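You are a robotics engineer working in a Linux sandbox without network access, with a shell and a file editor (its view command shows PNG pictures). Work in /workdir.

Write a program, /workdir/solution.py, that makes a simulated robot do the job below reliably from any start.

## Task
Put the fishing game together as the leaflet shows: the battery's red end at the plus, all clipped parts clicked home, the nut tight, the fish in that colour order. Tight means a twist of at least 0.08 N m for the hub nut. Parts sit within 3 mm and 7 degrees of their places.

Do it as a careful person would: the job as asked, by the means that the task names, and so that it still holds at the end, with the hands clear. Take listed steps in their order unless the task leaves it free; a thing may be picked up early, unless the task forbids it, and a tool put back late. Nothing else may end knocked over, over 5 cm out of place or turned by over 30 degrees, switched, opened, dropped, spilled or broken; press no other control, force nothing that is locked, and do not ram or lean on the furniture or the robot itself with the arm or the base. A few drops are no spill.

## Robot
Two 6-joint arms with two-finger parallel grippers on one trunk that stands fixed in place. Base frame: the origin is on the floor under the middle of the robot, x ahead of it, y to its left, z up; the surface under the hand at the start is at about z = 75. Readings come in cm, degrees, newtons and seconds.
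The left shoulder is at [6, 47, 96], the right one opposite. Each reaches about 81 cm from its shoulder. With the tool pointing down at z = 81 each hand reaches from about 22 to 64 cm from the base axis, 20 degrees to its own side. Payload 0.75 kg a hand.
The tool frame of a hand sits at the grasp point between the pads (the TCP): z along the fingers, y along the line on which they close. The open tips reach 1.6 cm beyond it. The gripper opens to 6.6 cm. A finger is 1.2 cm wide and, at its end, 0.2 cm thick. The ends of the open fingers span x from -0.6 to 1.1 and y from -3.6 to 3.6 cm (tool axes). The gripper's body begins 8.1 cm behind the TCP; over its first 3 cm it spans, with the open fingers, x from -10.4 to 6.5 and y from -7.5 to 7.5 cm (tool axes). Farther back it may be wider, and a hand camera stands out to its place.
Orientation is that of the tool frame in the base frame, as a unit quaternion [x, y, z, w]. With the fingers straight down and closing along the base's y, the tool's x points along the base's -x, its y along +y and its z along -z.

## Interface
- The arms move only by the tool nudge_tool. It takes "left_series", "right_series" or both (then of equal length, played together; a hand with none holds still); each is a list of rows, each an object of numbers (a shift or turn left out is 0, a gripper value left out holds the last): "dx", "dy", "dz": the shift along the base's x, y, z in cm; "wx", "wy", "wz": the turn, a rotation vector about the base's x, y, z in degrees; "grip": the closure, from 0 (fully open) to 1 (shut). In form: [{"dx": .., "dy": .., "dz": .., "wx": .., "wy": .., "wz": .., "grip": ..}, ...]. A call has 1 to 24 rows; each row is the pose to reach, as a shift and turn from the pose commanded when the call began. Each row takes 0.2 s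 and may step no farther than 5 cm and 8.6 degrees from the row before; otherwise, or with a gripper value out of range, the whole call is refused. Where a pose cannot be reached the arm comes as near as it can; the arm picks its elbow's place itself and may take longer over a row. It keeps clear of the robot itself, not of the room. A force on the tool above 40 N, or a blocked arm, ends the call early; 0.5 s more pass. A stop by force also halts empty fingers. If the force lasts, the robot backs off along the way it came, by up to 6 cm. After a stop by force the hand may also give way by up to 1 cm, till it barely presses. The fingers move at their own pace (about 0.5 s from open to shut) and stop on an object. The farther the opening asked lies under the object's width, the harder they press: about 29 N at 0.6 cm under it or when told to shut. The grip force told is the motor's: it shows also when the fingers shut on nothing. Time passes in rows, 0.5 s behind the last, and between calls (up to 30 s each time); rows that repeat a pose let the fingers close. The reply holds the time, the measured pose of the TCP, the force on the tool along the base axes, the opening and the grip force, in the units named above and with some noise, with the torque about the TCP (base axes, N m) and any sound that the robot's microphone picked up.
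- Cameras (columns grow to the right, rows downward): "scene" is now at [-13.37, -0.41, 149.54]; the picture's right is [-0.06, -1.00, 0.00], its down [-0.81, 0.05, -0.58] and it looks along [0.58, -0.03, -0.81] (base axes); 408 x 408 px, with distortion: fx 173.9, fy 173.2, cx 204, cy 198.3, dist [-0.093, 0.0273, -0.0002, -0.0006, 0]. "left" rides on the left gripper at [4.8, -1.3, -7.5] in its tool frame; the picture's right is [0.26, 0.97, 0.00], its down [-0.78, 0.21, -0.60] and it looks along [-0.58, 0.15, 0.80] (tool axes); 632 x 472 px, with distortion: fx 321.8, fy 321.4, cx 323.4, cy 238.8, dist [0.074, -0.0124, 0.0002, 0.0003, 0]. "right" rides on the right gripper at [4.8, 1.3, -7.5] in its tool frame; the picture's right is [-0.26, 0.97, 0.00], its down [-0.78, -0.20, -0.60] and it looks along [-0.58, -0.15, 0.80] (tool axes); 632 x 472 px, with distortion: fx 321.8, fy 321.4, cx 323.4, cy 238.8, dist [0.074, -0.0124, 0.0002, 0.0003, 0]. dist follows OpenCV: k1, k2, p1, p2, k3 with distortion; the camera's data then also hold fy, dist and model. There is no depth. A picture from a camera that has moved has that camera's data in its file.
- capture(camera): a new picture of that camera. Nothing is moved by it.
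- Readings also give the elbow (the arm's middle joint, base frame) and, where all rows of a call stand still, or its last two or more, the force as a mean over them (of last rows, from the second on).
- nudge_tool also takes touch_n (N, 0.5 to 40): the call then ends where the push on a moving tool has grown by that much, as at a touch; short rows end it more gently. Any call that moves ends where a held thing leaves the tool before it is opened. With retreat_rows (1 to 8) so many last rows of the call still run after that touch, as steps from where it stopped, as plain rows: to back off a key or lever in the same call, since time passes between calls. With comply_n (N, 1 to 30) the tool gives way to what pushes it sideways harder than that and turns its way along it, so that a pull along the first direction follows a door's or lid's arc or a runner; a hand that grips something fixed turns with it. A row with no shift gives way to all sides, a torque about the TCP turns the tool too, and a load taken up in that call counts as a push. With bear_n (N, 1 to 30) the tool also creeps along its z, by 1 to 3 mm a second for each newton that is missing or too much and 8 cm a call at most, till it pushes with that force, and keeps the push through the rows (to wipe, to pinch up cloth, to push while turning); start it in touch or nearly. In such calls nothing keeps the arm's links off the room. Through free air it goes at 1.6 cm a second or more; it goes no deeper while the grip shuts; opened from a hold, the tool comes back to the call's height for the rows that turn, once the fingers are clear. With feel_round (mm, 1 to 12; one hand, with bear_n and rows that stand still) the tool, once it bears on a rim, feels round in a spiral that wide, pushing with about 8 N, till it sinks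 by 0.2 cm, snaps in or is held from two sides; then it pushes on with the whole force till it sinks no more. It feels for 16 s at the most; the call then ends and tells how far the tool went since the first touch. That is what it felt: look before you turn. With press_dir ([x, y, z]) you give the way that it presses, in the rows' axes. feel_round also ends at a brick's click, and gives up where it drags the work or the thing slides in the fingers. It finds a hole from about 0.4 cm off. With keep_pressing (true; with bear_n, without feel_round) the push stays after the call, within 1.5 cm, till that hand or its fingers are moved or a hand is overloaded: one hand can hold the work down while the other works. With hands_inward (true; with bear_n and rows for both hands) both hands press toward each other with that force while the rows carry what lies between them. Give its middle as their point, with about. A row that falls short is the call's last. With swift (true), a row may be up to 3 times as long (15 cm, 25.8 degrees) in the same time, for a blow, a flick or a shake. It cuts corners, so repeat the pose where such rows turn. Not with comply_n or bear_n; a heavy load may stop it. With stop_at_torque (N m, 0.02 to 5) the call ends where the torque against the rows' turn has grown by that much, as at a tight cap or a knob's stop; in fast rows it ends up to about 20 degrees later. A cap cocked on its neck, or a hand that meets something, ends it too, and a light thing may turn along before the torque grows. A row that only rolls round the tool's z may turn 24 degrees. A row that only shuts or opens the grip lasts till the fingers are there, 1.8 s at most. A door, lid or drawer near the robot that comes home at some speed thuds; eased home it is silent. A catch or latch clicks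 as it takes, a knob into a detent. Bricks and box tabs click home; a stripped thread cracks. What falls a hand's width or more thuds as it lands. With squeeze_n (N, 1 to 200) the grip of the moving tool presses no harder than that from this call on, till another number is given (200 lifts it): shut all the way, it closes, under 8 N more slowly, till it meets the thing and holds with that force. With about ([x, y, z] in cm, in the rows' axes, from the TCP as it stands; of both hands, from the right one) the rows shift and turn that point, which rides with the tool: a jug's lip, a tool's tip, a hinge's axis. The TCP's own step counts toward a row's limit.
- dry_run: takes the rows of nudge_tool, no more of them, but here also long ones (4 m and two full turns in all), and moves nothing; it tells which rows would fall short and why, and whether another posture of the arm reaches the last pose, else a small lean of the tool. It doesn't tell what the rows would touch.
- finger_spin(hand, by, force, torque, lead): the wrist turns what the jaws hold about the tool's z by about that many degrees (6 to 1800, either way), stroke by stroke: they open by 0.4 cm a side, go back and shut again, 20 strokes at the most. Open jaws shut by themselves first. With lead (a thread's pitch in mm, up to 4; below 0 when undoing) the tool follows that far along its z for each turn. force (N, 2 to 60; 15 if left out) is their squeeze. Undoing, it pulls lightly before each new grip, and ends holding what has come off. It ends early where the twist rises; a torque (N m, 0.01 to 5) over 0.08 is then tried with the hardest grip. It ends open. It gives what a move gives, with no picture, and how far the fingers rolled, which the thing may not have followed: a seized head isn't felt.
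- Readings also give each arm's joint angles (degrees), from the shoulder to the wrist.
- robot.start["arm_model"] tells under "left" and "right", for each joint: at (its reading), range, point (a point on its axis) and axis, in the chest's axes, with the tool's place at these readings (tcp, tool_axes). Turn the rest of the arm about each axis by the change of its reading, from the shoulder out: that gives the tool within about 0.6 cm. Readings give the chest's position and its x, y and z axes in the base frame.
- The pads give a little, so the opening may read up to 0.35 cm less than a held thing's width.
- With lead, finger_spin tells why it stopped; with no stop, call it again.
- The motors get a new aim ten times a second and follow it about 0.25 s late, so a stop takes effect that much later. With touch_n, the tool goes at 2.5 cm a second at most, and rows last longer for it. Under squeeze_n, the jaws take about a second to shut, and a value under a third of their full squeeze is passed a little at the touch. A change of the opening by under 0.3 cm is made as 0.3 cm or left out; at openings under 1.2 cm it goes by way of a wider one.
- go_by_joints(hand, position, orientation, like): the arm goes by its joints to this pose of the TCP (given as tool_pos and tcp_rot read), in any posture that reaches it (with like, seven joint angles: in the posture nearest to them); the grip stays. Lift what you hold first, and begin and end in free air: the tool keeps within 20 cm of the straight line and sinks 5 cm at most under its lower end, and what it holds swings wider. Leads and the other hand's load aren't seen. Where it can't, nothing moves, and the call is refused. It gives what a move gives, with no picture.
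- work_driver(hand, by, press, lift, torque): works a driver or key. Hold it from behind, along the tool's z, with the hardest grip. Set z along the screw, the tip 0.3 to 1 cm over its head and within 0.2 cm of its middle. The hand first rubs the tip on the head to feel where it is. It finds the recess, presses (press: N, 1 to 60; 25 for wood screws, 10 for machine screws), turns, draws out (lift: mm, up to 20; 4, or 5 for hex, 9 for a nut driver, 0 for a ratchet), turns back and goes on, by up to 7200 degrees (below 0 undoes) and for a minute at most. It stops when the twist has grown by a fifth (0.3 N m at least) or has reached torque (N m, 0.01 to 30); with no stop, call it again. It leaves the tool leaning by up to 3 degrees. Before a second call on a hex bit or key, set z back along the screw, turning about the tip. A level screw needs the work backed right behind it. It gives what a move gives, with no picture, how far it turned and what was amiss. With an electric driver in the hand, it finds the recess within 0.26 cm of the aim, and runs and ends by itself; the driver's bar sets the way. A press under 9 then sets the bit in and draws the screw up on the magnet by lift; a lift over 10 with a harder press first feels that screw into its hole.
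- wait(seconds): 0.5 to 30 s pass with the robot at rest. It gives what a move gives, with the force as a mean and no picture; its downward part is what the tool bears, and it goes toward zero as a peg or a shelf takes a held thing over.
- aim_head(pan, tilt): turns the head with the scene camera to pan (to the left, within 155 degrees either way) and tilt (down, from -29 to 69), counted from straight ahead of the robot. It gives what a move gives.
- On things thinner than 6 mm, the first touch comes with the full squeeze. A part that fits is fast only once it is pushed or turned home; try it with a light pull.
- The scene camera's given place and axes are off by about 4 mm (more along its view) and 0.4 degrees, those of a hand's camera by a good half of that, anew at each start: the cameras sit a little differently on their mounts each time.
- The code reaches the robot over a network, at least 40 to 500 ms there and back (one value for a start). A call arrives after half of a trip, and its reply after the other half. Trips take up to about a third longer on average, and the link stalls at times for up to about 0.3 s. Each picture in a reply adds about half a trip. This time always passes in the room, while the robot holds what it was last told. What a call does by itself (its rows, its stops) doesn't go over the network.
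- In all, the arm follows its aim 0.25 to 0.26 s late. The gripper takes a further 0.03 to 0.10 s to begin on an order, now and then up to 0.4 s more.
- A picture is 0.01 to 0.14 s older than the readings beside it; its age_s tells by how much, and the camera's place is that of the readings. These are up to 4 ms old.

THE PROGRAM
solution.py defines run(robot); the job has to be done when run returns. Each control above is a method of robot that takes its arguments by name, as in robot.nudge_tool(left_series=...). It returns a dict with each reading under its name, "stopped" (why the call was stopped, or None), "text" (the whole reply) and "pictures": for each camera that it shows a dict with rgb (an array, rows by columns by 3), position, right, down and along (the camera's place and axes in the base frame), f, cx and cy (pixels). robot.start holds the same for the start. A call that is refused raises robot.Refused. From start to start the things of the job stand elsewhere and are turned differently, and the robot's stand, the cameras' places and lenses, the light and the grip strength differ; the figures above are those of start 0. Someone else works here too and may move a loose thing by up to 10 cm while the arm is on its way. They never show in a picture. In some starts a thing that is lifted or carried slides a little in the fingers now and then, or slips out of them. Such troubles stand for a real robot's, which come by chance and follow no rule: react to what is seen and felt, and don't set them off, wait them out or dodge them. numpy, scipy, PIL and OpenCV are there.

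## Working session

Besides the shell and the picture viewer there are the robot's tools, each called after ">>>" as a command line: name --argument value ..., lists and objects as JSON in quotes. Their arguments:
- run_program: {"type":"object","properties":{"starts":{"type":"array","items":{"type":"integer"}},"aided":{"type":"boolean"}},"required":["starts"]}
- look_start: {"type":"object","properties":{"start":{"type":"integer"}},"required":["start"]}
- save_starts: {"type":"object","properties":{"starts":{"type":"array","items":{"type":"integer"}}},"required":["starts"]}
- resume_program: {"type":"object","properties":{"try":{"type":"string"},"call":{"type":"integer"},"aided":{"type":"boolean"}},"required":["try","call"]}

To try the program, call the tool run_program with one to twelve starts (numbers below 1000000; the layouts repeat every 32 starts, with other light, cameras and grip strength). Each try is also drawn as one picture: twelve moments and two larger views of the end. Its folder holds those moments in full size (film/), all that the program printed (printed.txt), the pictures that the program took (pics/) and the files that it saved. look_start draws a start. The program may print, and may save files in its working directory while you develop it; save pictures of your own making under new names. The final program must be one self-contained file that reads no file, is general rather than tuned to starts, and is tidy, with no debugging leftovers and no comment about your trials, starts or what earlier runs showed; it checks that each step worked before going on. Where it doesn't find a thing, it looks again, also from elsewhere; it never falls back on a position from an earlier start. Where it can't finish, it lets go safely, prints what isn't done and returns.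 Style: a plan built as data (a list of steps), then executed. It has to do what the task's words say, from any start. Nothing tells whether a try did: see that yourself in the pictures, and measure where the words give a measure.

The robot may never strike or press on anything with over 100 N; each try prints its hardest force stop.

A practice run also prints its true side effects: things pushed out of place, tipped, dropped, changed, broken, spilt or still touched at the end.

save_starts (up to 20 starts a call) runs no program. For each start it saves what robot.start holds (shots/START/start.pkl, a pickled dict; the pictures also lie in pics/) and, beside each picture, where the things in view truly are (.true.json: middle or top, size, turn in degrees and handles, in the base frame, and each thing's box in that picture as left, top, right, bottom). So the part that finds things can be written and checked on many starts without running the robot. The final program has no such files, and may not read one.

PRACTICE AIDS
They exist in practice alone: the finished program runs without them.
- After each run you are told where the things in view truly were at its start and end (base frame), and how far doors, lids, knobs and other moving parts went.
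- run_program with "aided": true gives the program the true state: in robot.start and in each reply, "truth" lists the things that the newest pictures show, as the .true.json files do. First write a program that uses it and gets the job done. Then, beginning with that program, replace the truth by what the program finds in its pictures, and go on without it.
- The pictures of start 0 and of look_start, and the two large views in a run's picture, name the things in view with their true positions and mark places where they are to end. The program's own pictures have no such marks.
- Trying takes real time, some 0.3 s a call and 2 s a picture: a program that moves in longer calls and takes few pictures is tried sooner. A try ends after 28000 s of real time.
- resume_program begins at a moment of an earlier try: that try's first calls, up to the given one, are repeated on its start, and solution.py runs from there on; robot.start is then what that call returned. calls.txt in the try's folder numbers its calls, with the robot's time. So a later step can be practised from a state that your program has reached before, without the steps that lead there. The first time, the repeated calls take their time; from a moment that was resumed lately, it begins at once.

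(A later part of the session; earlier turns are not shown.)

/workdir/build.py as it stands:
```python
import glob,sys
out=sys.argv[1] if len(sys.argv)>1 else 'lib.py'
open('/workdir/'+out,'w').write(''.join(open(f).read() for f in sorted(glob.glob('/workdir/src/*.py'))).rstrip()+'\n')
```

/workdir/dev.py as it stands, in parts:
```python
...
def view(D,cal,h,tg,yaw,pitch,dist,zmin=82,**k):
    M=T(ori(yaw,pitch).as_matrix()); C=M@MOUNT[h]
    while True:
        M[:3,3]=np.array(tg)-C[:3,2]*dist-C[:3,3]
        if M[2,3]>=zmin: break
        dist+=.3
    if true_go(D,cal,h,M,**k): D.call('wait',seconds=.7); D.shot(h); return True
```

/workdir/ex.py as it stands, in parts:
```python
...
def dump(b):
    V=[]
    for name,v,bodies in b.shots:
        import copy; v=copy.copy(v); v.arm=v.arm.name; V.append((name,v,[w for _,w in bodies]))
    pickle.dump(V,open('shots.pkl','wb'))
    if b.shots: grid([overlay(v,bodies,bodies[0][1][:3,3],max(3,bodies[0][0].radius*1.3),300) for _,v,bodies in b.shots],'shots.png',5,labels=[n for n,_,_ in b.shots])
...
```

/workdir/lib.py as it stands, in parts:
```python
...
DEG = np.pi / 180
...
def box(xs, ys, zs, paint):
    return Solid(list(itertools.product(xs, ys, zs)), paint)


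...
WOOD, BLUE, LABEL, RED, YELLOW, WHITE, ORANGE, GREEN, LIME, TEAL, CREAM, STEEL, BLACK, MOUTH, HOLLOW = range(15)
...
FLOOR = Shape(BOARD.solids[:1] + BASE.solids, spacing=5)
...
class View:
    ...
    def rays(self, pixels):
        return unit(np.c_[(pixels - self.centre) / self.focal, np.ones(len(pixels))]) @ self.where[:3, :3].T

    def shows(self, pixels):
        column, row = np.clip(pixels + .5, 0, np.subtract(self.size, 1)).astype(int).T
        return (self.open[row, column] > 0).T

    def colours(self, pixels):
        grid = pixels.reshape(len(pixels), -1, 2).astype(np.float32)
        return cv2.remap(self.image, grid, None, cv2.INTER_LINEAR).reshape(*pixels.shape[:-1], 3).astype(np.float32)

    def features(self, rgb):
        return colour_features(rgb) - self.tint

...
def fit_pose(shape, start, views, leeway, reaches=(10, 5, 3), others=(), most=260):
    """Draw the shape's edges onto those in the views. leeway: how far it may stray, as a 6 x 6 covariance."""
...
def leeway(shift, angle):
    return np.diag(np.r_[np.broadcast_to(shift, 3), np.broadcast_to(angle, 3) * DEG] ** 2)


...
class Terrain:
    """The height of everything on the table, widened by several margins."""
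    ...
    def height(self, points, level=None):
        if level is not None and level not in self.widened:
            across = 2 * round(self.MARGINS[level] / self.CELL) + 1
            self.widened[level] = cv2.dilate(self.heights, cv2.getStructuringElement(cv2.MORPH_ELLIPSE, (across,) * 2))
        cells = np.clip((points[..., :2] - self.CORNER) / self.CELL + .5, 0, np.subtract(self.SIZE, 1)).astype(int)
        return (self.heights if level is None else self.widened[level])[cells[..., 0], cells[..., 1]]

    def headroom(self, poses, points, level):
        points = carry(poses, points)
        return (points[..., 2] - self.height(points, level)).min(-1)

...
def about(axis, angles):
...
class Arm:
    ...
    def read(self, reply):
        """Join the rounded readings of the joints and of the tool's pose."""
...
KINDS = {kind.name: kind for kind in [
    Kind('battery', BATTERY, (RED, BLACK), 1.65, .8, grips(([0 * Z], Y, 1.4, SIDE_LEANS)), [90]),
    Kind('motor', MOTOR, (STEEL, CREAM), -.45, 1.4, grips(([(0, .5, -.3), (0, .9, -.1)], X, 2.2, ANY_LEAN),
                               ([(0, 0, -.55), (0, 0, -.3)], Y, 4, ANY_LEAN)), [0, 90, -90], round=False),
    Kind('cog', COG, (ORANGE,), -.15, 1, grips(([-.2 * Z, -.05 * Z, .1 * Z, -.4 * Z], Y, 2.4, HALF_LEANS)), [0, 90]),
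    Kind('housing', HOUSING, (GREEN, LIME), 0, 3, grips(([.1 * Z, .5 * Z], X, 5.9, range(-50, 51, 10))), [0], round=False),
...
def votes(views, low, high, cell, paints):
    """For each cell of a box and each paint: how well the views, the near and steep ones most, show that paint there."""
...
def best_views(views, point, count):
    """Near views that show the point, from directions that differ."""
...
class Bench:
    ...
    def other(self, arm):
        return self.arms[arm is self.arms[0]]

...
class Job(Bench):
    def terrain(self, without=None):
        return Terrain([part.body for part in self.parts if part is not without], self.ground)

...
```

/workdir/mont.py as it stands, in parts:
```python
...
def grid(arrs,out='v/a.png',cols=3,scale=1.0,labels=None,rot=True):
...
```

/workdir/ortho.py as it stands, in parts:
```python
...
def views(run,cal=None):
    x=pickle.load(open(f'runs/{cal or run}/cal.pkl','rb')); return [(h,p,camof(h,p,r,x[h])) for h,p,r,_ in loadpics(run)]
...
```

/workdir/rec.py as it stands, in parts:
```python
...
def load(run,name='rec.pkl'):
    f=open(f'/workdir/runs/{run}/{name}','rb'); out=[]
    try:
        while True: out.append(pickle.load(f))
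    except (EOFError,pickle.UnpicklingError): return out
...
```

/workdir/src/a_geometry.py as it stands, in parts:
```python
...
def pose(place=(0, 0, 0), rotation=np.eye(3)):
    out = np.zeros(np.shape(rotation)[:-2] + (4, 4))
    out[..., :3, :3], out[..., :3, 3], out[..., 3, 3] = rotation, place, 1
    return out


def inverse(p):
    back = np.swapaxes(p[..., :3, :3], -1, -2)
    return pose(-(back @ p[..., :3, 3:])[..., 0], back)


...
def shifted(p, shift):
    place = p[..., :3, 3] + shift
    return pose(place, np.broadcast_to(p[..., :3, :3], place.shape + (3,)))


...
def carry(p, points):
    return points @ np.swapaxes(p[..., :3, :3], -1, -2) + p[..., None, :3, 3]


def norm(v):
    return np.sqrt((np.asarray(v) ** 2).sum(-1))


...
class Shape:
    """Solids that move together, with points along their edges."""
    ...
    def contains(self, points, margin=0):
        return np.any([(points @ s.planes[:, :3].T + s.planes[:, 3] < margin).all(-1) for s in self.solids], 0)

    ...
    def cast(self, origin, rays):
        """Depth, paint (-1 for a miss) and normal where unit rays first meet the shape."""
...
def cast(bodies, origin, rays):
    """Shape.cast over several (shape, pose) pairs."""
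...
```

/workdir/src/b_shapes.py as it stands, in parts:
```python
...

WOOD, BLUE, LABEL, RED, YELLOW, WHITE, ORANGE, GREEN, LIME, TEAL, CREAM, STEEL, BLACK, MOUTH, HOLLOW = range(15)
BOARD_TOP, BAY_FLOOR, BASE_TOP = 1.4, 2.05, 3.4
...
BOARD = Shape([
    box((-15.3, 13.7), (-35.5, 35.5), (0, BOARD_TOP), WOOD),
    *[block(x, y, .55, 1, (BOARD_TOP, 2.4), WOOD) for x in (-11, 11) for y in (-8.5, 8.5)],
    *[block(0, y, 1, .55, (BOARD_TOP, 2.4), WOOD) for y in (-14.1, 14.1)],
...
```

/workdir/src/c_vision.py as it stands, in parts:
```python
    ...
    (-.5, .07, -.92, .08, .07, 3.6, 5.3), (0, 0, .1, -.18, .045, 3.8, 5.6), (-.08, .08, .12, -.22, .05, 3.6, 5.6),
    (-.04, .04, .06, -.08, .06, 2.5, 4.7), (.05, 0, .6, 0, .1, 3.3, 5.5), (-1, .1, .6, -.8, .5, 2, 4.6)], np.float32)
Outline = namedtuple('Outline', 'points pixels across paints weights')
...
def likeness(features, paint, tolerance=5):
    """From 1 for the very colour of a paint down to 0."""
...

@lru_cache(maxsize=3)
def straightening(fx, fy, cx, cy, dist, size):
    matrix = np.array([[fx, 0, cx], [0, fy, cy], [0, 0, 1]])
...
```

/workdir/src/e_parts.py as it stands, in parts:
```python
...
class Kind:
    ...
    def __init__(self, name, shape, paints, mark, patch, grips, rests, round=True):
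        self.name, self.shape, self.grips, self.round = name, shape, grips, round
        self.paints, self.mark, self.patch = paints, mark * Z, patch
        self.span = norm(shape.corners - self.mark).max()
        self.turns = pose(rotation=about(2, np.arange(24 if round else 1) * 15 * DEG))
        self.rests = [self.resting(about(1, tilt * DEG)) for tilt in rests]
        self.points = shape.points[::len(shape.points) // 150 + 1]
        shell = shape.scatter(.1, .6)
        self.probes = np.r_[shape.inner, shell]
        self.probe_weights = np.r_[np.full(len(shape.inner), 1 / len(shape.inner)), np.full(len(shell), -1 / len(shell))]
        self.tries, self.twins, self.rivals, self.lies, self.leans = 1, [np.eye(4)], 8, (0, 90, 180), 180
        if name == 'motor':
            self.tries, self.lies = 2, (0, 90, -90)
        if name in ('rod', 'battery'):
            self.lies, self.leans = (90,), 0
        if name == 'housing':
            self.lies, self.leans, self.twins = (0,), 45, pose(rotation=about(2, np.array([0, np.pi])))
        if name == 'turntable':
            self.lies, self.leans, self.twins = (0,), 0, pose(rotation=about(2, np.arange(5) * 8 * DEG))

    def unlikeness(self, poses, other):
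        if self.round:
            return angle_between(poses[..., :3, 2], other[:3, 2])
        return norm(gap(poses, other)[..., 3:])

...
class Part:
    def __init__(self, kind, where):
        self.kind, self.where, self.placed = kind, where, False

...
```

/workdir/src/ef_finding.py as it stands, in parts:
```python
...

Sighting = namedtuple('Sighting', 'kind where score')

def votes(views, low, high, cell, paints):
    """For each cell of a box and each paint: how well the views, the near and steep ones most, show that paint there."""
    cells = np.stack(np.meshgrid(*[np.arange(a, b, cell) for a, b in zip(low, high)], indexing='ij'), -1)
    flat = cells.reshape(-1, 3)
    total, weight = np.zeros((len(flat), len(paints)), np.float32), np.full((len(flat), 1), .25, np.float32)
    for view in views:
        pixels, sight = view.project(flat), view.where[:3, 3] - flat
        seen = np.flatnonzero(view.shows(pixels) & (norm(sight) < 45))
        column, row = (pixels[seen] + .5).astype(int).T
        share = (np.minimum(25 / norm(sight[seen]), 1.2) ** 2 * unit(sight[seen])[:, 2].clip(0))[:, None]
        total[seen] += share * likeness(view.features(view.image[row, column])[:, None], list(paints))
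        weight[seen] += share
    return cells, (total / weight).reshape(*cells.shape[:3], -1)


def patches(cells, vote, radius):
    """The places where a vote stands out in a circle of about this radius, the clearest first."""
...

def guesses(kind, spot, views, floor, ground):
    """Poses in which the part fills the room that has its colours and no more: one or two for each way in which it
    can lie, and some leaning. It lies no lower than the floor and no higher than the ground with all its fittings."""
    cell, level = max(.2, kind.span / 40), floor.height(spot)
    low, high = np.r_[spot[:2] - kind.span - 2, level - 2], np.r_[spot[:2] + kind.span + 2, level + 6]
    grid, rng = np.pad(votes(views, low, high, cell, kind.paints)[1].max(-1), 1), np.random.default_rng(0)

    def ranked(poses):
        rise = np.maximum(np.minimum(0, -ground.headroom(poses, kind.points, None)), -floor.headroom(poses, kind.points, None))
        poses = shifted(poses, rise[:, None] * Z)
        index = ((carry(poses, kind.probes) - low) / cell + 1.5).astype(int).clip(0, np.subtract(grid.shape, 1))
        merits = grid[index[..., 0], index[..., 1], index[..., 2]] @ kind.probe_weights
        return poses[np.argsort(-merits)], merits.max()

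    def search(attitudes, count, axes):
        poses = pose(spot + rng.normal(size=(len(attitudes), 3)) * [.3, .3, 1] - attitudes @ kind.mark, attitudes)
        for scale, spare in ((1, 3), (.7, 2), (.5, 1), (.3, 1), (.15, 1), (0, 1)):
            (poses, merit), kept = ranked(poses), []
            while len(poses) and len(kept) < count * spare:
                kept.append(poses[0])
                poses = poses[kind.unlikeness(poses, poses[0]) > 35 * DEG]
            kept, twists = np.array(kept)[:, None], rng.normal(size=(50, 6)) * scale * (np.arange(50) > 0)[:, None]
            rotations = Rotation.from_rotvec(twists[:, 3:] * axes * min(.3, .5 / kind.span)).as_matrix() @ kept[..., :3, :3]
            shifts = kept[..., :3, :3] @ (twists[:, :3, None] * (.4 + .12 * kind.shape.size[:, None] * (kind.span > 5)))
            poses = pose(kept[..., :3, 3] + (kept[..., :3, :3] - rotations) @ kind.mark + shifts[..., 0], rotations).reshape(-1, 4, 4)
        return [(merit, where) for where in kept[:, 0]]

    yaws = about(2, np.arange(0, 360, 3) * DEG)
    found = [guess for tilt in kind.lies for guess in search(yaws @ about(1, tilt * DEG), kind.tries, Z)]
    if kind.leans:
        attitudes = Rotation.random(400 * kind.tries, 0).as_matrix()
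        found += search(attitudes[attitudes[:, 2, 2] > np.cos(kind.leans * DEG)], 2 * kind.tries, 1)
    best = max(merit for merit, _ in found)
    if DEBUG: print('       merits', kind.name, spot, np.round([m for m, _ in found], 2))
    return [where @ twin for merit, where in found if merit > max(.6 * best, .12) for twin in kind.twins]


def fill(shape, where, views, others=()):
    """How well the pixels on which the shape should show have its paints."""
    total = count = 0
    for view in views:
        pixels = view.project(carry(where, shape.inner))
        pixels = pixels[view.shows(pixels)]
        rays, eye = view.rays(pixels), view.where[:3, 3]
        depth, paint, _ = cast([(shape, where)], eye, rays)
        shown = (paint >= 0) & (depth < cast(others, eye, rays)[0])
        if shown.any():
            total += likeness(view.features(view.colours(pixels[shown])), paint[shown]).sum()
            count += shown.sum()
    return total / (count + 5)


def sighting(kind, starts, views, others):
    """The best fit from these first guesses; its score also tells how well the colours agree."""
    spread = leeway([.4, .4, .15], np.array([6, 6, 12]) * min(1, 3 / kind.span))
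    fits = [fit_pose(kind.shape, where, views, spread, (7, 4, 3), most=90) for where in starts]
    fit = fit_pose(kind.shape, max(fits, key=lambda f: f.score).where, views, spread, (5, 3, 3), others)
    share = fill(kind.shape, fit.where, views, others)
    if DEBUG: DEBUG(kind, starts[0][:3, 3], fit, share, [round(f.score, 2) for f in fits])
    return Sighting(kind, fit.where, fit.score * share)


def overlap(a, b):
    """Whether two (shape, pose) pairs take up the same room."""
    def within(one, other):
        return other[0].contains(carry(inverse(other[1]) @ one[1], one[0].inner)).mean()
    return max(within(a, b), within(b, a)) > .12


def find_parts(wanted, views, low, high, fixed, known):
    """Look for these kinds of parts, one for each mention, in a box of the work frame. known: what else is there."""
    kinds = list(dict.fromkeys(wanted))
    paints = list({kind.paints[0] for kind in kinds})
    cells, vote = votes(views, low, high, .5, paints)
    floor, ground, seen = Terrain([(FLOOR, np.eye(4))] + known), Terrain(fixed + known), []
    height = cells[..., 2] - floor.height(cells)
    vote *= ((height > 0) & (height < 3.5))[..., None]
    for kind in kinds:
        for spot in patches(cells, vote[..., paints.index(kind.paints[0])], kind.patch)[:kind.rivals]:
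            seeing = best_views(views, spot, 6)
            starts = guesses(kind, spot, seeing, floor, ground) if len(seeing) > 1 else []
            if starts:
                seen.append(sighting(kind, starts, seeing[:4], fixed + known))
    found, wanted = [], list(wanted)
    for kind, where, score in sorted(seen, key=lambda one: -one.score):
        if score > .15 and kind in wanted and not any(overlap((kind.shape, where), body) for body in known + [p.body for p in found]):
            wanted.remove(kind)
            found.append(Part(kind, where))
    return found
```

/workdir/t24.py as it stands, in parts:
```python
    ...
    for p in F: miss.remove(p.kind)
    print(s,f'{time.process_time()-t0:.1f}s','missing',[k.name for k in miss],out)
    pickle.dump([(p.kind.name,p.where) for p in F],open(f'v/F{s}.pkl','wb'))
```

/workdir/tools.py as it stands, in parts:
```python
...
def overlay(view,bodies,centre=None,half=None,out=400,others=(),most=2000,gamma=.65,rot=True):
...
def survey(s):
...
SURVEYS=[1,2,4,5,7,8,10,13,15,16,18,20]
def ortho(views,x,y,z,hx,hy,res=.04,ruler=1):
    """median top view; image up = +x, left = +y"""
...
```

```bash
cd /workdir && sed -i 's/^        found.append(Part(kind, where))/XX/; s/            found.append(Part(kind, where))/            found.append(Part(kind, where)); found[-1].score = score/' src/ef_finding.py && python3 build.py && sed -i "s/print(s,f'{time.process_time()-t0:.1f}s','missing',\[k.name for k in miss\],out)/print(s,f'{time.process_time()-t0:.1f}s','missing',[k.name for k in miss],out,'low',[(p.kind.name,round(p.score,2)) for p in F if p.score<.42])/" t24.py && (python3 t24.py 1 2 4 5 7 8 > /tmp/a.txt 2>&1 & python3 t24.py 13 15 16 18 20 > /tmp/b.txt 2>&1; wait; cat /tmp/a.txt /tmp/b.txt)
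```

```text
1 13.0s missing ['rod'] ['nut d17.80 tilt 68/36 [-13.9  -3.3   2.2]', 'cog d57.08 tilt 79/0 [-13.5 -28.1   2.8]'] low [('nut', np.float64(0.3)), ('cog', np.float64(0.3))]
2 12.2s missing ['yellow fish'] ['rod d1.00 tilt 89/0 [ -9.9 -24.    2.8]', 'rod d1.33 tilt 90/0 [-13.4 -23.9   3.1]'] low [('rod', np.float64(0.37))]
4 13.5s missing ['rod'] ['rod d1.15 tilt 91/0 [-10.1 -23.9   2.1]', 'nut d12.95 tilt 69/38 [-13.9   2.9   2.3]', 'yellow fish d0.13 tilt 7/0 [ 16.8 -33.6   1.6]', 'turntable d0.39 tilt 5/0 [ 4.3 25.7  2.9]', 'motor d53.68 tilt 14/90 [16.2 29.6  1.4]'] low [('nut', np.float64(0.28)), ('yellow fish', np.float64(0.19)), ('turntable', np.float64(0.18)), ('motor', np.float64(0.17))]
5 13.6s missing ['yellow fish'] ['rod d0.94 tilt 90/0 [-10.  -24.1   2.6]', 'cog d59.59 tilt 112/58 [-13.2 -22.2   2.6]', 'nut d8.95 tilt 107/56 [-13.8   2.6   2.7]', 'rod d1.29 tilt 91/0 [-13.1 -23.9   2.9]', 'motor d52.52 tilt 83/0 [14.3 30.4  2.3]'] low [('red fish', np.float64(0.41)), ('cog', np.float64(0.36)), ('nut', np.float64(0.25)), ('rod', np.float64(0.23)), ('motor', np.float64(0.17))]
7 12.7s missing ['rod'] ['rod d1.03 tilt 90/0 [ -9.9 -24.    2.7]', 'yellow fish d0.52 tilt 119/88 [ 16.6 -30.8   1.6]'] low [('rod', np.float64(0.42)), ('cog', np.float64(0.41)), ('motor', np.float64(0.37)), ('yellow fish', np.float64(0.16))]
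8 12.7s missing ['turntable', 'rod'] ['rod d0.98 tilt 90/0 [-10.  -24.    2.5]', 'cog d69.68 tilt 113/0 [-13.4 -32.4   2.6]', 'motor d0.45 tilt 143/90 [-13.2  -8.3   2.8]'] low [('yellow fish', np.float64(0.38)), ('cog', np.float64(0.31)), ('motor', np.float64(0.24))]
13 12.4s missing ['rod', 'yellow fish'] ['cog d0.26 tilt 171/0 [-4.7 39.8  0.3]'] low [('yellow fish', np.float64(0.38)), ('cog', np.float64(0.35))]
15 12.6s missing [] ['rod d1.85 tilt 90/0 [ -9.9 -23.3   3.2]', 'white fish d0.85 tilt 4/0 [  2.1 -24.4   3.9]', 'yellow fish d0.81 tilt 10/78 [ 22.2 -31.2   1.6]', 'rod d5.86 tilt 91/0 [-13.1 -20.1   2.3]'] low [('rod', np.float64(0.42)), ('white fish', np.float64(0.25)), ('yellow fish', np.float64(0.18)), ('rod', np.float64(0.16))]
16 13.3s missing [] ['rod d0.89 tilt 90/0 [-10.  -24.1   2.5]', 'rod d3.59 tilt 89/0 [-13.5 -24.1   2.9]', 'cog d0.31 tilt 165/0 [-12.4  28.6   1.9]', 'turntable d0.83 tilt 6/0 [ 3.4 26.   2.8]', 'nut d68.61 tilt 82/61 [ 10.8 -42.1   1. ]'] low [('rod', np.float64(0.39)), ('yellow fish', np.float64(0.37)), ('cog', np.float64(0.36)), ('turntable', np.float64(0.17)), ('nut', np.float64(0.16))]
18 13.7s missing [] ['rod d4.55 tilt 90/0 [-13.5 -20.5   2.8]', 'yellow fish d0.36 tilt 87/78 [ 23.6 -29.9   1.3]', 'motor d54.16 tilt 13/90 [14.6 30.4  2.8]'] low [('rod', np.float64(0.21)), ('yellow fish', np.float64(0.17)), ('motor', np.float64(0.16))]
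20 13.5s missing [] ['rod d1.86 tilt 90/0 [-13.5 -23.2   2.8]', 'motor d19.94 tilt 79/0 [-14.5  -2.3   2.9]'] low [('rod', np.float64(0.35)), ('cog', np.float64(0.29)), ('motor', np.float64(0.22))]
```

```bash
cd /workdir && cat > t25.py <<'E'
from tools import *
ims=[];lab=[]
for s in map(int,sys.argv[1:]):
    b,T,_=survey(s); P=[YELLOW,STEEL,ORANGE,WHITE,TEAL]; cells,v=votes(b.views,(-20,-50,0),(30,50,5),.5,P)
    floor=Terrain([(FLOOR,np.eye(4))]); h=cells[...,2]-floor.height(cells); v*=((h>0)&(h<3.5))[...,None]
    o=ortho(b.views,5,0,2,25,50,.25,10); ims.append(o[::-1,::-1]); lab.append(s)
    for k in range(5):
        g=gaussian_filter(v[...,k],(0,0,1.2)).max(2); ims.append(np.repeat(cv2.resize((g.clip(0,1)*255).astype(np.uint8),None,fx=2,fy=2,interpolation=0)[...,None],3,2)); lab.append(['Y','S','O','W','T'][k])
grid(ims,'v/a.png',3,labels=lab)
E
python3 t25.py 4 8
```

```text
(no output)
```

View /workdir/v/a.png

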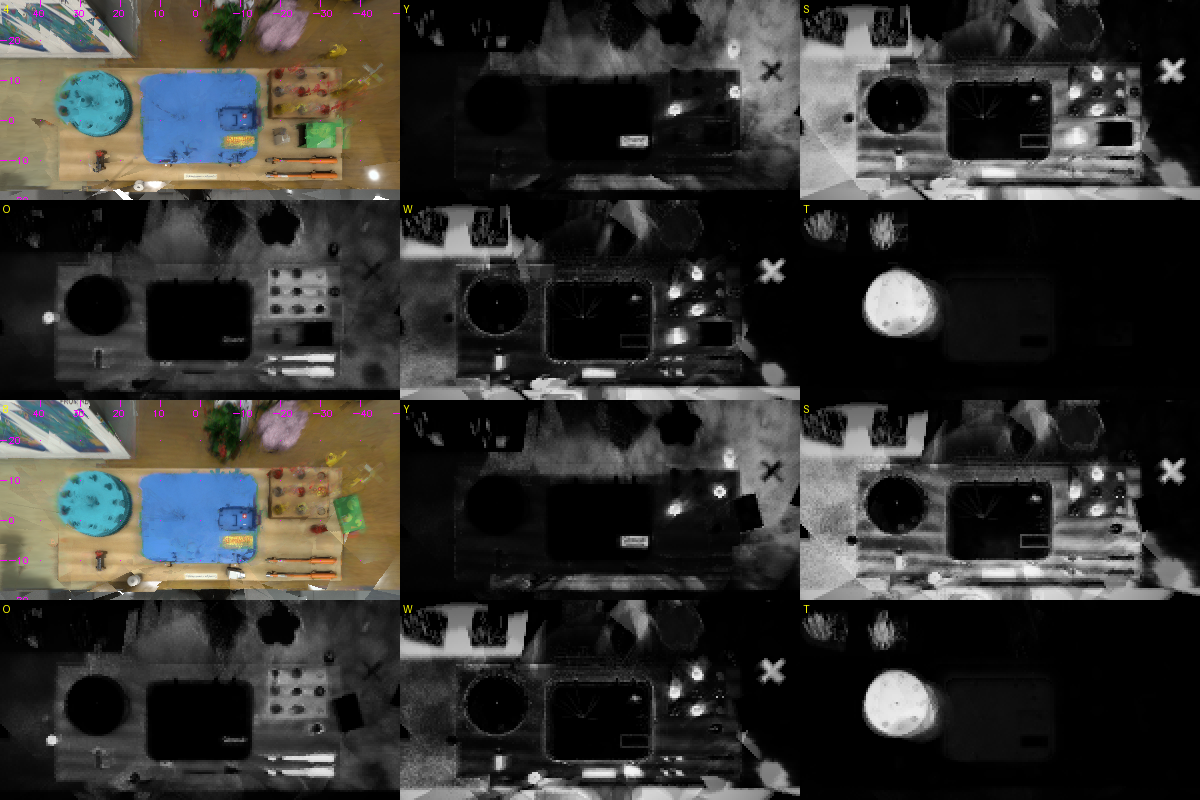

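```bash
cd /workdir && cat > t26.py <<'E'
from tools import *
D={}
px=np.stack(np.meshgrid(np.arange(4.,630,5),np.arange(4.,470,5)),-1).reshape(-1,2)
TABLE=Shape([box((-17,14),(-55,-37),(-.1,0),20),box((-17,14),(37,50),(-.1,0),21),box((14,26),(-50,-25),(-.1,0),20),box((.6,12.6),(-31.8,-17.4),(2.2,2.21),22)],9)
for s in SURVEYS:
    b,T,_=survey(s); parts=[(KINDS[n].shape,w) for n,w in pickle.load(open(f'v/P{s}.pkl','rb'))]
    for v in b.views[::1]:
        u=px[v.shows(px)]; d,p,_=cast(b.fixed+parts+[(TABLE,np.eye(4))],v.where[:3,3],v.rays(u)); f=v.features(v.colours(u)); ok=d<38
        wood=np.median(f[(p==WOOD)&ok,2]) if ((p==WOOD)&ok).sum()>100 else np.nan
        for k in np.unique(p[ok]):
            g=f[(p==k)&ok]; g=g[np.random.permutation(len(g))[:60]]; D.setdefault(int(k),[]).append(np.c_[g,np.full(len(g),wood),np.full(len(g),s)])
D={k:np.concatenate(v) for k,v in D.items()}; pickle.dump(D,open('v/D.pkl','wb'))
E
python3 t26.py; cat > t27.py <<'E'
from tools import *
D=pickle.load(open('v/D.pkl','rb'))
def dens(k,a,b,ra,rb):
    h=np.histogram2d(D[k][:,b],D[k][:,a],150,[rb,ra])[0]; h=gaussian_filter(h,1); return (h/np.percentile(h[h>h.max()*.02],90)).clip(0,1)[::-1]**.6
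ims=[];lab=[]
for ks,name,ra,rb in (((YELLOW,20,WOOD),'Y/table/wood',(-.1,.6),(-2,.1)),((ORANGE,22,20),'O/tray/table',(0,1),(-1.6,.1)),((WHITE,WOOD,21),'W/wood/tableL',(-.15,.35),(-.7,.2)),((STEEL,WOOD,CREAM),'S/wood/cream',(-.15,.35),(-.7,.2))):
    for a,b,r1,r2 in ((0,1,ra,rb),(2,1,(3,5.7),rb)):
        im=cv2.resize((np.stack([dens(k,a,b,r1,r2) for k in ks],-1)*255).astype(np.uint8),(300,300)); ims.append(im); lab.append(f'{name} x{r1} y{r2}')
grid(ims,'v/a.png',4,labels=lab,rot=False)
E
python3 t27.py
```

```text
(no output)
```

View /workdir/v/a.png

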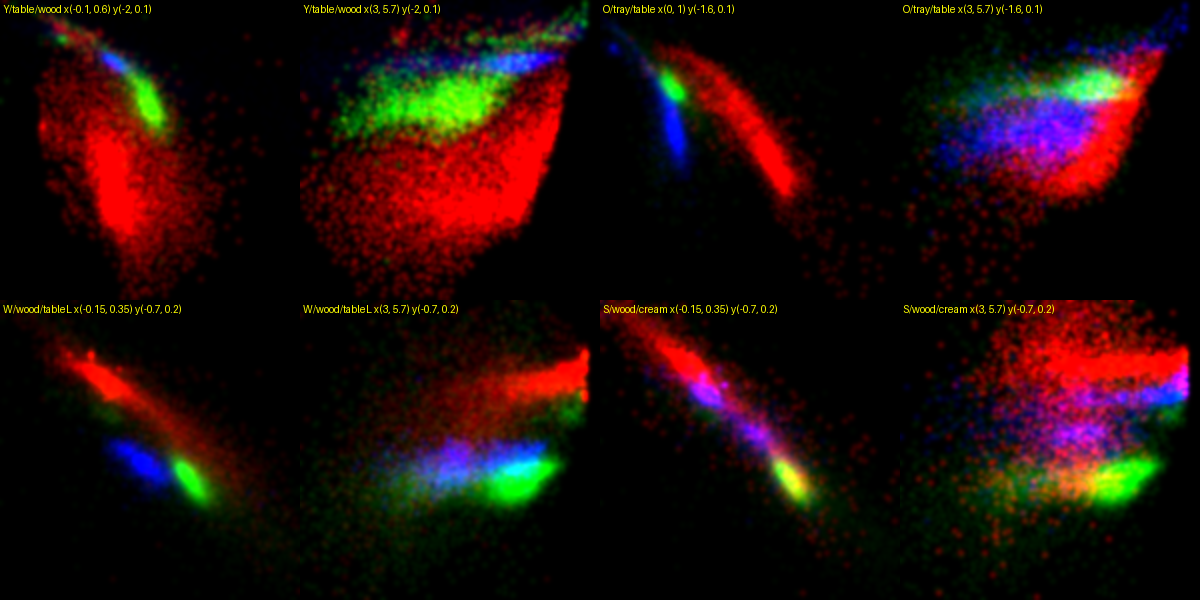

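```bash
cd /workdir && python3 - <<'E'
def sub(p,*pairs):
    p='/workdir/src/'+p; s=open(p).read()
    for a,b in zip(pairs[::2],pairs[1::2]):
        assert a in s,a
        s=s.replace(a,b)
    open(p,'w').write(s)
open('/workdir/ed.py','w').write('''def sub(p,*pairs):
    p='/workdir/src/'+p; s=open(p).read()
    for a,b in zip(pairs[::2],pairs[1::2]):
        assert s.count(a)==1,(s.count(a),a)
        s=s.replace(a,b)
    open(p,'w').write(s)
def between(p,a,b,new):
    p='/workdir/src/'+p; s=open(p).read(); i=s.index(a); j=s.index(b,i) if b else len(s)
    open(p,'w').write(s[:i]+new+s[j:])
''')
sub('b_shapes.py',"WOOD, BLUE, LABEL, RED, YELLOW, WHITE, ORANGE, GREEN, LIME, TEAL, CREAM, STEEL, BLACK, MOUTH, HOLLOW = range(15)","WOOD, BLUE, LABEL, RED, YELLOW, WHITE, ORANGE, GREEN, LIME, TEAL, CREAM, STEEL, BLACK, MOUTH, HOLLOW, TABLE = range(16)",
"    box((-15.3, 13.7), (-35.5, 35.5), (0, BOARD_TOP), WOOD),\n","    box((-15.3, 13.7), (-35.5, 35.5), (0, BOARD_TOP), WOOD), box((-18, 42), (-62, 62), (-1, 0), TABLE),\n")
sub('c_vision.py',"(-1, .1, .6, -.8, .5, 2, 4.6)], np.float32)","(-1, .1, .6, -.8, .5, 2, 4.6),\n    (.06, -.26, .3, -.85, .04, 3, 5.5)], np.float32)",
"@lru_cache(maxsize=3)\ndef straightening",'''def unlike_wood(features):
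    return (1 - likeness(features, WOOD, 2.5)) * (1 - likeness(features, TABLE, 2.5))


@lru_cache(maxsize=3)
def straightening''')
sub('ef_finding.py',"        total[seen] += share * likeness(view.features(view.image[row, column])[:, None], list(paints))\n","        features = view.features(view.image[row, column])[:, None]\n        total[seen] += share * likeness(features, list(paints)) * unlike_wood(features)\n",
"spread, (7, 4, 3), most=90)","spread, (7, 4, 3) if kind.span < 5 else (16, 8, 4, 3), most=90)",
"            total += likeness(view.features(view.colours(pixels[shown])), paint[shown]).sum()\n","            features = view.features(view.colours(pixels[shown]))\n            total += likeness(features, paint[shown]) @ unlike_wood(features)\n")
E
sed -i 's/round(p.score,2)/round(float(p.score),2)/' t24.py; python3 build.py; (python3 t24.py 1 2 4 5 7 8 > /tmp/a.txt 2>&1 & python3 t24.py 10 13 15 16 18 20 > /tmp/b.txt 2>&1; wait; cat /tmp/a.txt /tmp/b.txt)
```

```text
1 12.9s missing [] ['cog d0.25 tilt 163/0 [-11.   28.8   1.8]', 'nut d0.51 tilt 162/36 [-16.5  14.1   1.6]'] low [('cog', 0.3), ('nut', 0.21)]
2 12.5s missing [] [] low [('red fish', 0.34)]
4 12.6s missing [] ['nut d13.47 tilt 112/38 [-13.8   2.4   2.5]'] low [('nut', 0.27)]
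5 13.8s missing ['rod'] ['nut d0.29 tilt 114/56 [-16.2  11.    1.6]', 'cog d65.34 tilt 73/58 [-13.4 -28.    2.8]'] low [('nut', 0.34), ('red fish', 0.34), ('cog', 0.32)]
7 13.5s missing [] ['cog d0.33 tilt 177/0 [-10.9  38.7   0.3]', 'rod d1.03 tilt 88/0 [-13.4 -24.1   2.9]', 'yellow fish d0.55 tilt 64/88 [ 16.6 -30.9   1.7]'] low [('motor', 0.35), ('cog', 0.35), ('rod', 0.34), ('yellow fish', 0.26)]
8 14.0s missing [] ['cog d0.17 tilt 177/0 [-5.2 36.8  0.4]', 'rod d0.80 tilt 90/0 [-13.3 -24.3   2.6]', 'white fish d0.86 tilt 41/0 [  2.4 -25.    3.8]', 'yellow fish d1.21 tilt 172/0 [ 14.7 -32.7   2.9]'] low [('red fish', 0.41), ('battery', 0.39), ('turntable', 0.32), ('cog', 0.3), ('rod', 0.27), ('white fish', 0.24), ('yellow fish', 0.21)]
10 13.6s missing [] ['rod d3.59 tilt 90/0 [-13.6 -25.    2.5]', 'red fish d0.83 tilt 54/0 [ 10.7 -19.    3.9]'] low [('red fish', 0.21)]
13 12.9s missing [] ['rod d3.55 tilt 89/0 [-13.5 -25.    2.6]', 'cog d0.25 tilt 171/0 [-4.7 39.8  0.4]', 'white fish d1.01 tilt 176/0 [  2.2 -24.8   4.1]'] low [('battery', 0.42), ('red fish', 0.41), ('yellow fish', 0.4), ('cog', 0.38), ('yellow fish', 0.37), ('motor', 0.33), ('white fish', 0.21)]
15 13.2s missing [] ['rod d3.63 tilt 90/0 [-13.6 -25.1   2.5]', 'white fish d0.70 tilt 39/0 [  2.4 -25.    3.6]', 'yellow fish d0.39 tilt 89/78 [ 22.7 -31.3   1.4]'] low [('white fish', 0.29), ('yellow fish', 0.24)]
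16 13.4s missing ['rod'] ['cog d57.10 tilt 72/0 [-13.3 -28.3   3. ]', 'red fish d1.13 tilt 174/0 [ 11.  -19.    4.2]', 'nut d38.68 tilt 53/61 [16.6 41.3  1.1]'] low [('cog', 0.34), ('red fish', 0.26), ('nut', 0.21)]
18 14.8s missing [] ['yellow fish d0.98 tilt 160/78 [ 23.  -30.2   2.1]', 'rod d0.36 tilt 90/0 [-13.3 -25.    2.6]', 'white fish d0.70 tilt 34/0 [  2.1 -24.2   3.7]'] low [('motor', 0.41), ('battery', 0.41), ('yellow fish', 0.4), ('yellow fish', 0.24), ('rod', 0.24), ('white fish', 0.18)]
20 14.5s missing [] ['white fish d0.52 tilt 29/0 [  7.  -19.3   3.3]', 'yellow fish d0.98 tilt 172/0 [ 11.1 -30.3   4.1]', 'cog d0.09 tilt 136/131 [ 4.3 38.8  0.9]', 'white fish d0.99 tilt 66/0 [  2.5 -25.2   3.8]'] low [('battery', 0.41), ('white fish', 0.35), ('yellow fish', 0.28), ('cog', 0.27), ('white fish', 0.26)]
```

```bash
cd /workdir && cat > t28.py <<'E'
from tools import *
ims=[];lab=[]
for s,name in ((15,'yellow fish'),(18,'yellow fish'),(7,'yellow fish'),(2,'red fish'),(5,'red fish')):
    b,T,_=survey(s); t=[t for t in T if t['name']==name and t['tilt']][0]; print(s,t)
    w=min([w for n,w in pickle.load(open(f'v/P{s}.pkl','rb'))],key=lambda w:norm(w[:3,3]-t['p']))
    V=best_views(b.views,t['p'],3)
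    for v in (V*2)[:3]: ims+=[overlay(v,[],t['p'],3.2,200),overlay(v,[(KINDS[name].shape,w)],t['p'],3.2,200)]; lab+=[s,'']
grid(ims,'v/a.png',6,labels=lab)
E
python3 t28.py
```

```text
15 {'name': 'yellow fish', 'centre': [64.2, -41.0, 76.2], 'size': [2.6, 2.6, 3.4], 'yaw': -61.0, 'tilt': 78, 'foot_top_z': [74.1, 78.3], 'p': array([ 22.9, -31. ,   1.2])}
18 {'name': 'yellow fish', 'centre': [59.7, -25.1, 76.2], 'size': [2.6, 2.6, 3.4], 'yaw': -85.0, 'tilt': 78, 'foot_top_z': [74.1, 78.3], 'p': array([ 23.4, -30.1,   1.2])}
7 {'name': 'yellow fish', 'centre': [67.8, -31.1, 76.2], 'size': [2.6, 2.6, 3.4], 'yaw': -83.0, 'tilt': 88, 'foot_top_z': [74.6, 77.8], 'p': array([ 16.5, -31.1,   1.2])}
2 {'name': 'red fish', 'centre': [68.0, -24.2, 76.2], 'size': [2.6, 2.6, 3.4], 'yaw': -98.0, 'tilt': 88, 'foot_top_z': [74.4, 78.1], 'p': array([ 16.7, -19.2,   1.2])}
5 {'name': 'red fish', 'centre': [62.5, -12.7, 76.2], 'size': [2.6, 2.6, 3.4], 'yaw': 27.0, 'tilt': 88, 'foot_top_z': [74.6, 77.8], 'p': array([ 16.2, -17.7,   1.2])}
```

View /workdir/v/a.png

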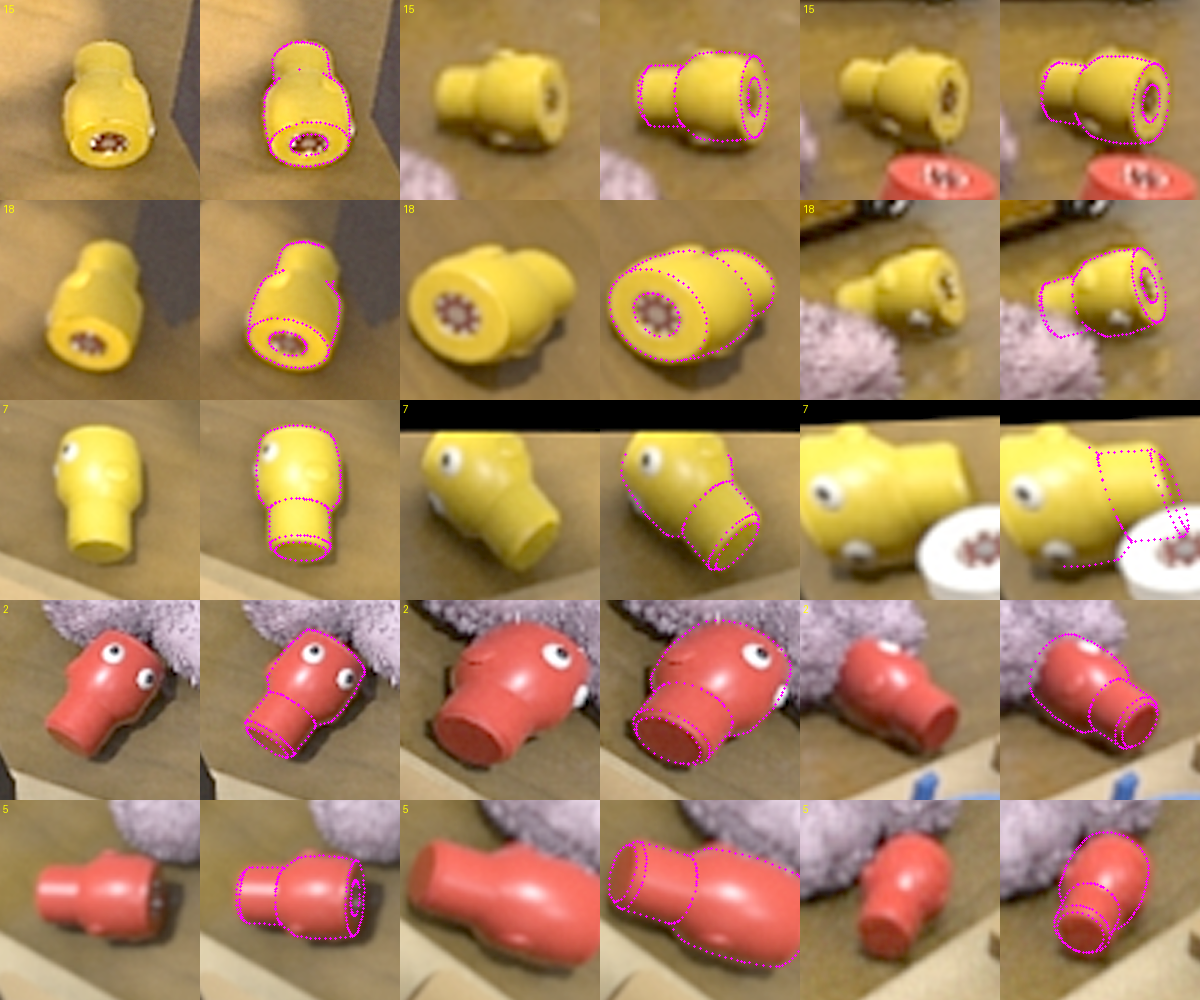

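```bash
cd /workdir && python3 - <<'E'
from ed import *
between('ef_finding.py',"def guesses(","def fill(",'''def guesses(kind, spot, views, floor, ground):
    """Poses in which the part fills the room that has its colours and no more, for each way in which it can lie or
    lean. It lies no lower than the floor and no higher than on the ground with all its fittings."""
    cell, level = max(.2, kind.span / 40), floor.height(spot)
    low, high = np.r_[spot[:2] - kind.span - 2, level - 2], np.r_[spot[:2] + kind.span + 2, level + 6]
    grid, rng = np.pad(votes(views, low, high, cell, kind.paints)[1].max(-1), 1), np.random.default_rng(0)

    def ranked(poses):
        lowest, highest = (-terrain.headroom(poses, kind.points, None) for terrain in (floor, ground))
        poses = shifted(poses, np.clip(0, lowest, highest)[:, None] * Z)
        index = ((carry(poses, kind.probes) - low) / cell + 1.5).astype(int).clip(0, np.subtract(grid.shape, 1))
        merits = grid[index[..., 0], index[..., 1], index[..., 2]] @ kind.probe_weights
        return poses[np.argsort(-merits)], merits.max()

    def search(attitudes, count, axes):
        poses = pose(spot + rng.normal(size=(len(attitudes), 3)) * [.3, .3, 1] - attitudes @ kind.mark, attitudes)
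        for scale, spare in ((1, 3), (.7, 2), (.5, 1), (.3, 1), (.15, 1), (0, 1)):
            (poses, merit), kept = ranked(poses), []
            while len(poses) and len(kept) < count * spare:
                kept.append(poses[0])
                poses = poses[kind.unlikeness(poses, poses[0]) > 35 * DEG]
            kept, twists = np.array(kept)[:, None], rng.normal(size=(50, 6)) * scale * (np.arange(50) > 0)[:, None]
            rotations = Rotation.from_rotvec(twists[:, 3:] * axes * min(.3, .5 / kind.span)).as_matrix() @ kept[..., :3, :3]
            shifts = kept[..., :3, :3] @ (twists[:, :3, None] * (.4 + .12 * kind.shape.size[:, None] * (kind.span > 5)))
            poses = pose(kept[..., :3, 3] + (kept[..., :3, :3] - rotations) @ kind.mark + shifts[..., 0], rotations).reshape(-1, 4, 4)
        return [(merit, where) for where in kept[:, 0]]

    yaws = about(2, np.arange(0, 360, 3) * DEG)
    found = [guess for tilt in kind.lies for guess in search(yaws @ about(1, tilt * DEG), kind.tries, Z)]
    if kind.leans:
        attitudes = Rotation.random(400 * kind.tries, 0).as_matrix()
        found += search(attitudes[attitudes[:, 2, 2] > np.cos(kind.leans * DEG)], 2 * kind.tries, 1)
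    least = max(.6 * max(merit for merit, _ in found), .12)
    for where in [where @ twin for merit, where in found if merit > least for twin in kind.twins]:
        lowest, highest = (-terrain.headroom(where, kind.points, None) for terrain in (floor, ground))
        for rise in np.linspace(lowest, highest, min(int((highest - lowest) / .5 + 1.5), 3)):
            yield shifted(where, rise * Z)


''')
between('ef_finding.py',"def sighting(","def overlap(",'''def sighting(kind, starts, views, others):
    """The best fit from these first guesses; its score also tells how well the colours agree."""
    spread = leeway([.4, .4, .15], np.array([8, 8, 12]) * min(1, 3 / kind.span))
    fits = [fit_pose(kind.shape, where, views, spread, (7, 4) if kind.span < 5 else (16, 8, 4), most=80) for where in starts]
    fits = [fit_pose(kind.shape, fit.where, views, spread, (5, 3, 3), others)
            for fit in sorted(fits, key=lambda fit: -fit.score)[:3]]
    fit = max(fits, key=lambda fit: fit.score)
    share = fill(kind.shape, fit.where, views, others)
    if DEBUG: DEBUG(kind, starts[0][:3, 3], fit, share, [len(starts)] + [round(f.score, 2) for f in fits])
    return Sighting(kind, fit.where, fit.score * share)


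''')
between('ef_finding.py',"def find_parts(",None,'''def find_parts(wanted, views, low, high, fixed, known):
    """Look for these kinds of parts, one for each mention, in a box of the work frame. known: what else is there."""
    kinds = sorted(dict.fromkeys(wanted), key=lambda kind: -kind.span)
    paints = list({kind.paints[0] for kind in kinds})
    cells, vote = votes(views, low, high, .5, paints)
    floor, ground, seen = Terrain([(FLOOR, np.eye(4))] + known), Terrain(fixed + known), []
    height = cells[..., 2] - floor.height(cells)
    vote *= ((height > 0) & (height < 3.5))[..., None]

    def chosen(least):
        found, left = [], list(wanted)
        for one in sorted(seen, key=lambda one: -one.score):
            if one.score > least and one.kind in left and not any(
                    overlap(one.body, body) for body in known + [other.body for other in found]):
                left.remove(one.kind)
                found.append(one)
        return found

    for kind in kinds:
        for spot in patches(cells, vote[..., paints.index(kind.paints[0])], kind.patch)[:14]:
            sure = chosen(SURE)
            if sum(one.kind is kind for one in sure) == wanted.count(kind):
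                break
            seeing = best_views(views, spot, 6)
            if len(seeing) > 1 and not any(one.kind.shape.contains(carry(inverse(one.where), spot[None]), .5) for one in sure):
                starts = list(guesses(kind, spot, seeing, floor, ground))
                if starts:
                    seen.append(sighting(kind, starts, seeing[:4], fixed + known + [one.body for one in sure]))
    return chosen(.15)


''')
sub('ef_finding.py',"Sighting = namedtuple('Sighting', 'kind where score')","SURE = .45","return Sighting(kind,","return Part(kind,")
sub('e_parts.py',"    def __init__(self, kind, where):\n        self.kind, self.where, self.placed = kind, where, False","    def __init__(self, kind, where, score=1.):\n        self.kind, self.where, self.score, self.placed = kind, where, score, False",
"self.tries, self.twins, self.rivals, self.lies, self.leans = 1, [np.eye(4)], 8, (0, 90, 180), 180","self.tries, self.twins, self.lies, self.leans = 1, pose(rotation=about(1, np.array([0, np.pi]))), (0, 86), 180",
"self.tries, self.lies = 2, (0, 90, -90)","self.tries, self.lies, self.twins = 2, (0, 90, -90), [np.eye(4)]",
"self.lies, self.leans = (90,), 0","self.lies, self.leans, self.twins = (90,), 0, [np.eye(4)] if name == 'battery' else pose(np.outer([-1, 0, 1], Z), np.array([np.eye(3)] * 3))")
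E
python3 build.py; (python3 t24.py 1 2 4 5 7 8 > /tmp/a.txt 2>&1 & python3 t24.py 10 13 15 16 18 20 > /tmp/b.txt 2>&1; wait; cat /tmp/a.txt /tmp/b.txt)
```

```text
1 10.9s missing [] ['cog d0.24 tilt 161/0 [-11.1  28.8   1.8]', 'nut d26.21 tilt 122/36 [-18.3 -11.8   1.4]'] low [('cog', 0.37), ('nut', 0.31)]
2 9.7s missing [] [] low [('red fish', 0.35)]
4 8.0s missing [] ['nut d34.84 tilt 135/38 [17.2 25.   1.3]'] low [('nut', 0.3)]
5 14.6s missing [] ['nut d0.50 tilt 114/56 [-16.2  10.9   1.7]', 'cog d0.64 tilt 32/58 [-2.8 36.3  1.8]'] low [('nut', 0.35), ('red fish', 0.34), ('cog', 0.28)]
7 11.0s missing [] ['yellow fish d0.14 tilt 79/88 [ 16.6 -31.    1.3]'] low [('cog', 0.35), ('yellow fish', 0.34)]
8 11.5s missing [] ['cog d0.61 tilt 14/0 [-5.3 36.9  1.2]', 'yellow fish d1.24 tilt 170/0 [ 14.7 -32.5   2.9]'] low [('battery', 0.39), ('cog', 0.23), ('yellow fish', 0.21)]
10 7.3s missing [] ['rod d3.60 tilt 90/0 [-13.6 -25.    2.5]'] low []
13 23.5s missing [] ['rod d3.54 tilt 90/0 [-13.5 -25.    2.7]', 'motor d0.75 tilt 96/90 [ -7.5 -36.7   1. ]', 'cog d0.26 tilt 170/0 [-4.7 39.8  0.3]'] low [('battery', 0.42), ('motor', 0.42), ('red fish', 0.41), ('cog', 0.39), ('yellow fish', 0.39), ('yellow fish', 0.37)]
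15 11.8s missing [] ['rod d3.60 tilt 90/0 [-13.6 -25.    2.5]'] low []
16 9.4s missing [] ['rod d3.63 tilt 90/0 [-13.6 -25.    2.5]', 'nut d33.53 tilt 133/61 [16.4 28.3  1.4]'] low [('nut', 0.32)]
18 18.4s missing [] ['yellow fish d0.89 tilt 168/78 [ 22.8 -30.1   1.9]'] low [('battery', 0.41), ('motor', 0.41), ('yellow fish', 0.4), ('yellow fish', 0.25)]
20 9.5s missing [] [] low [('battery', 0.41)]
```

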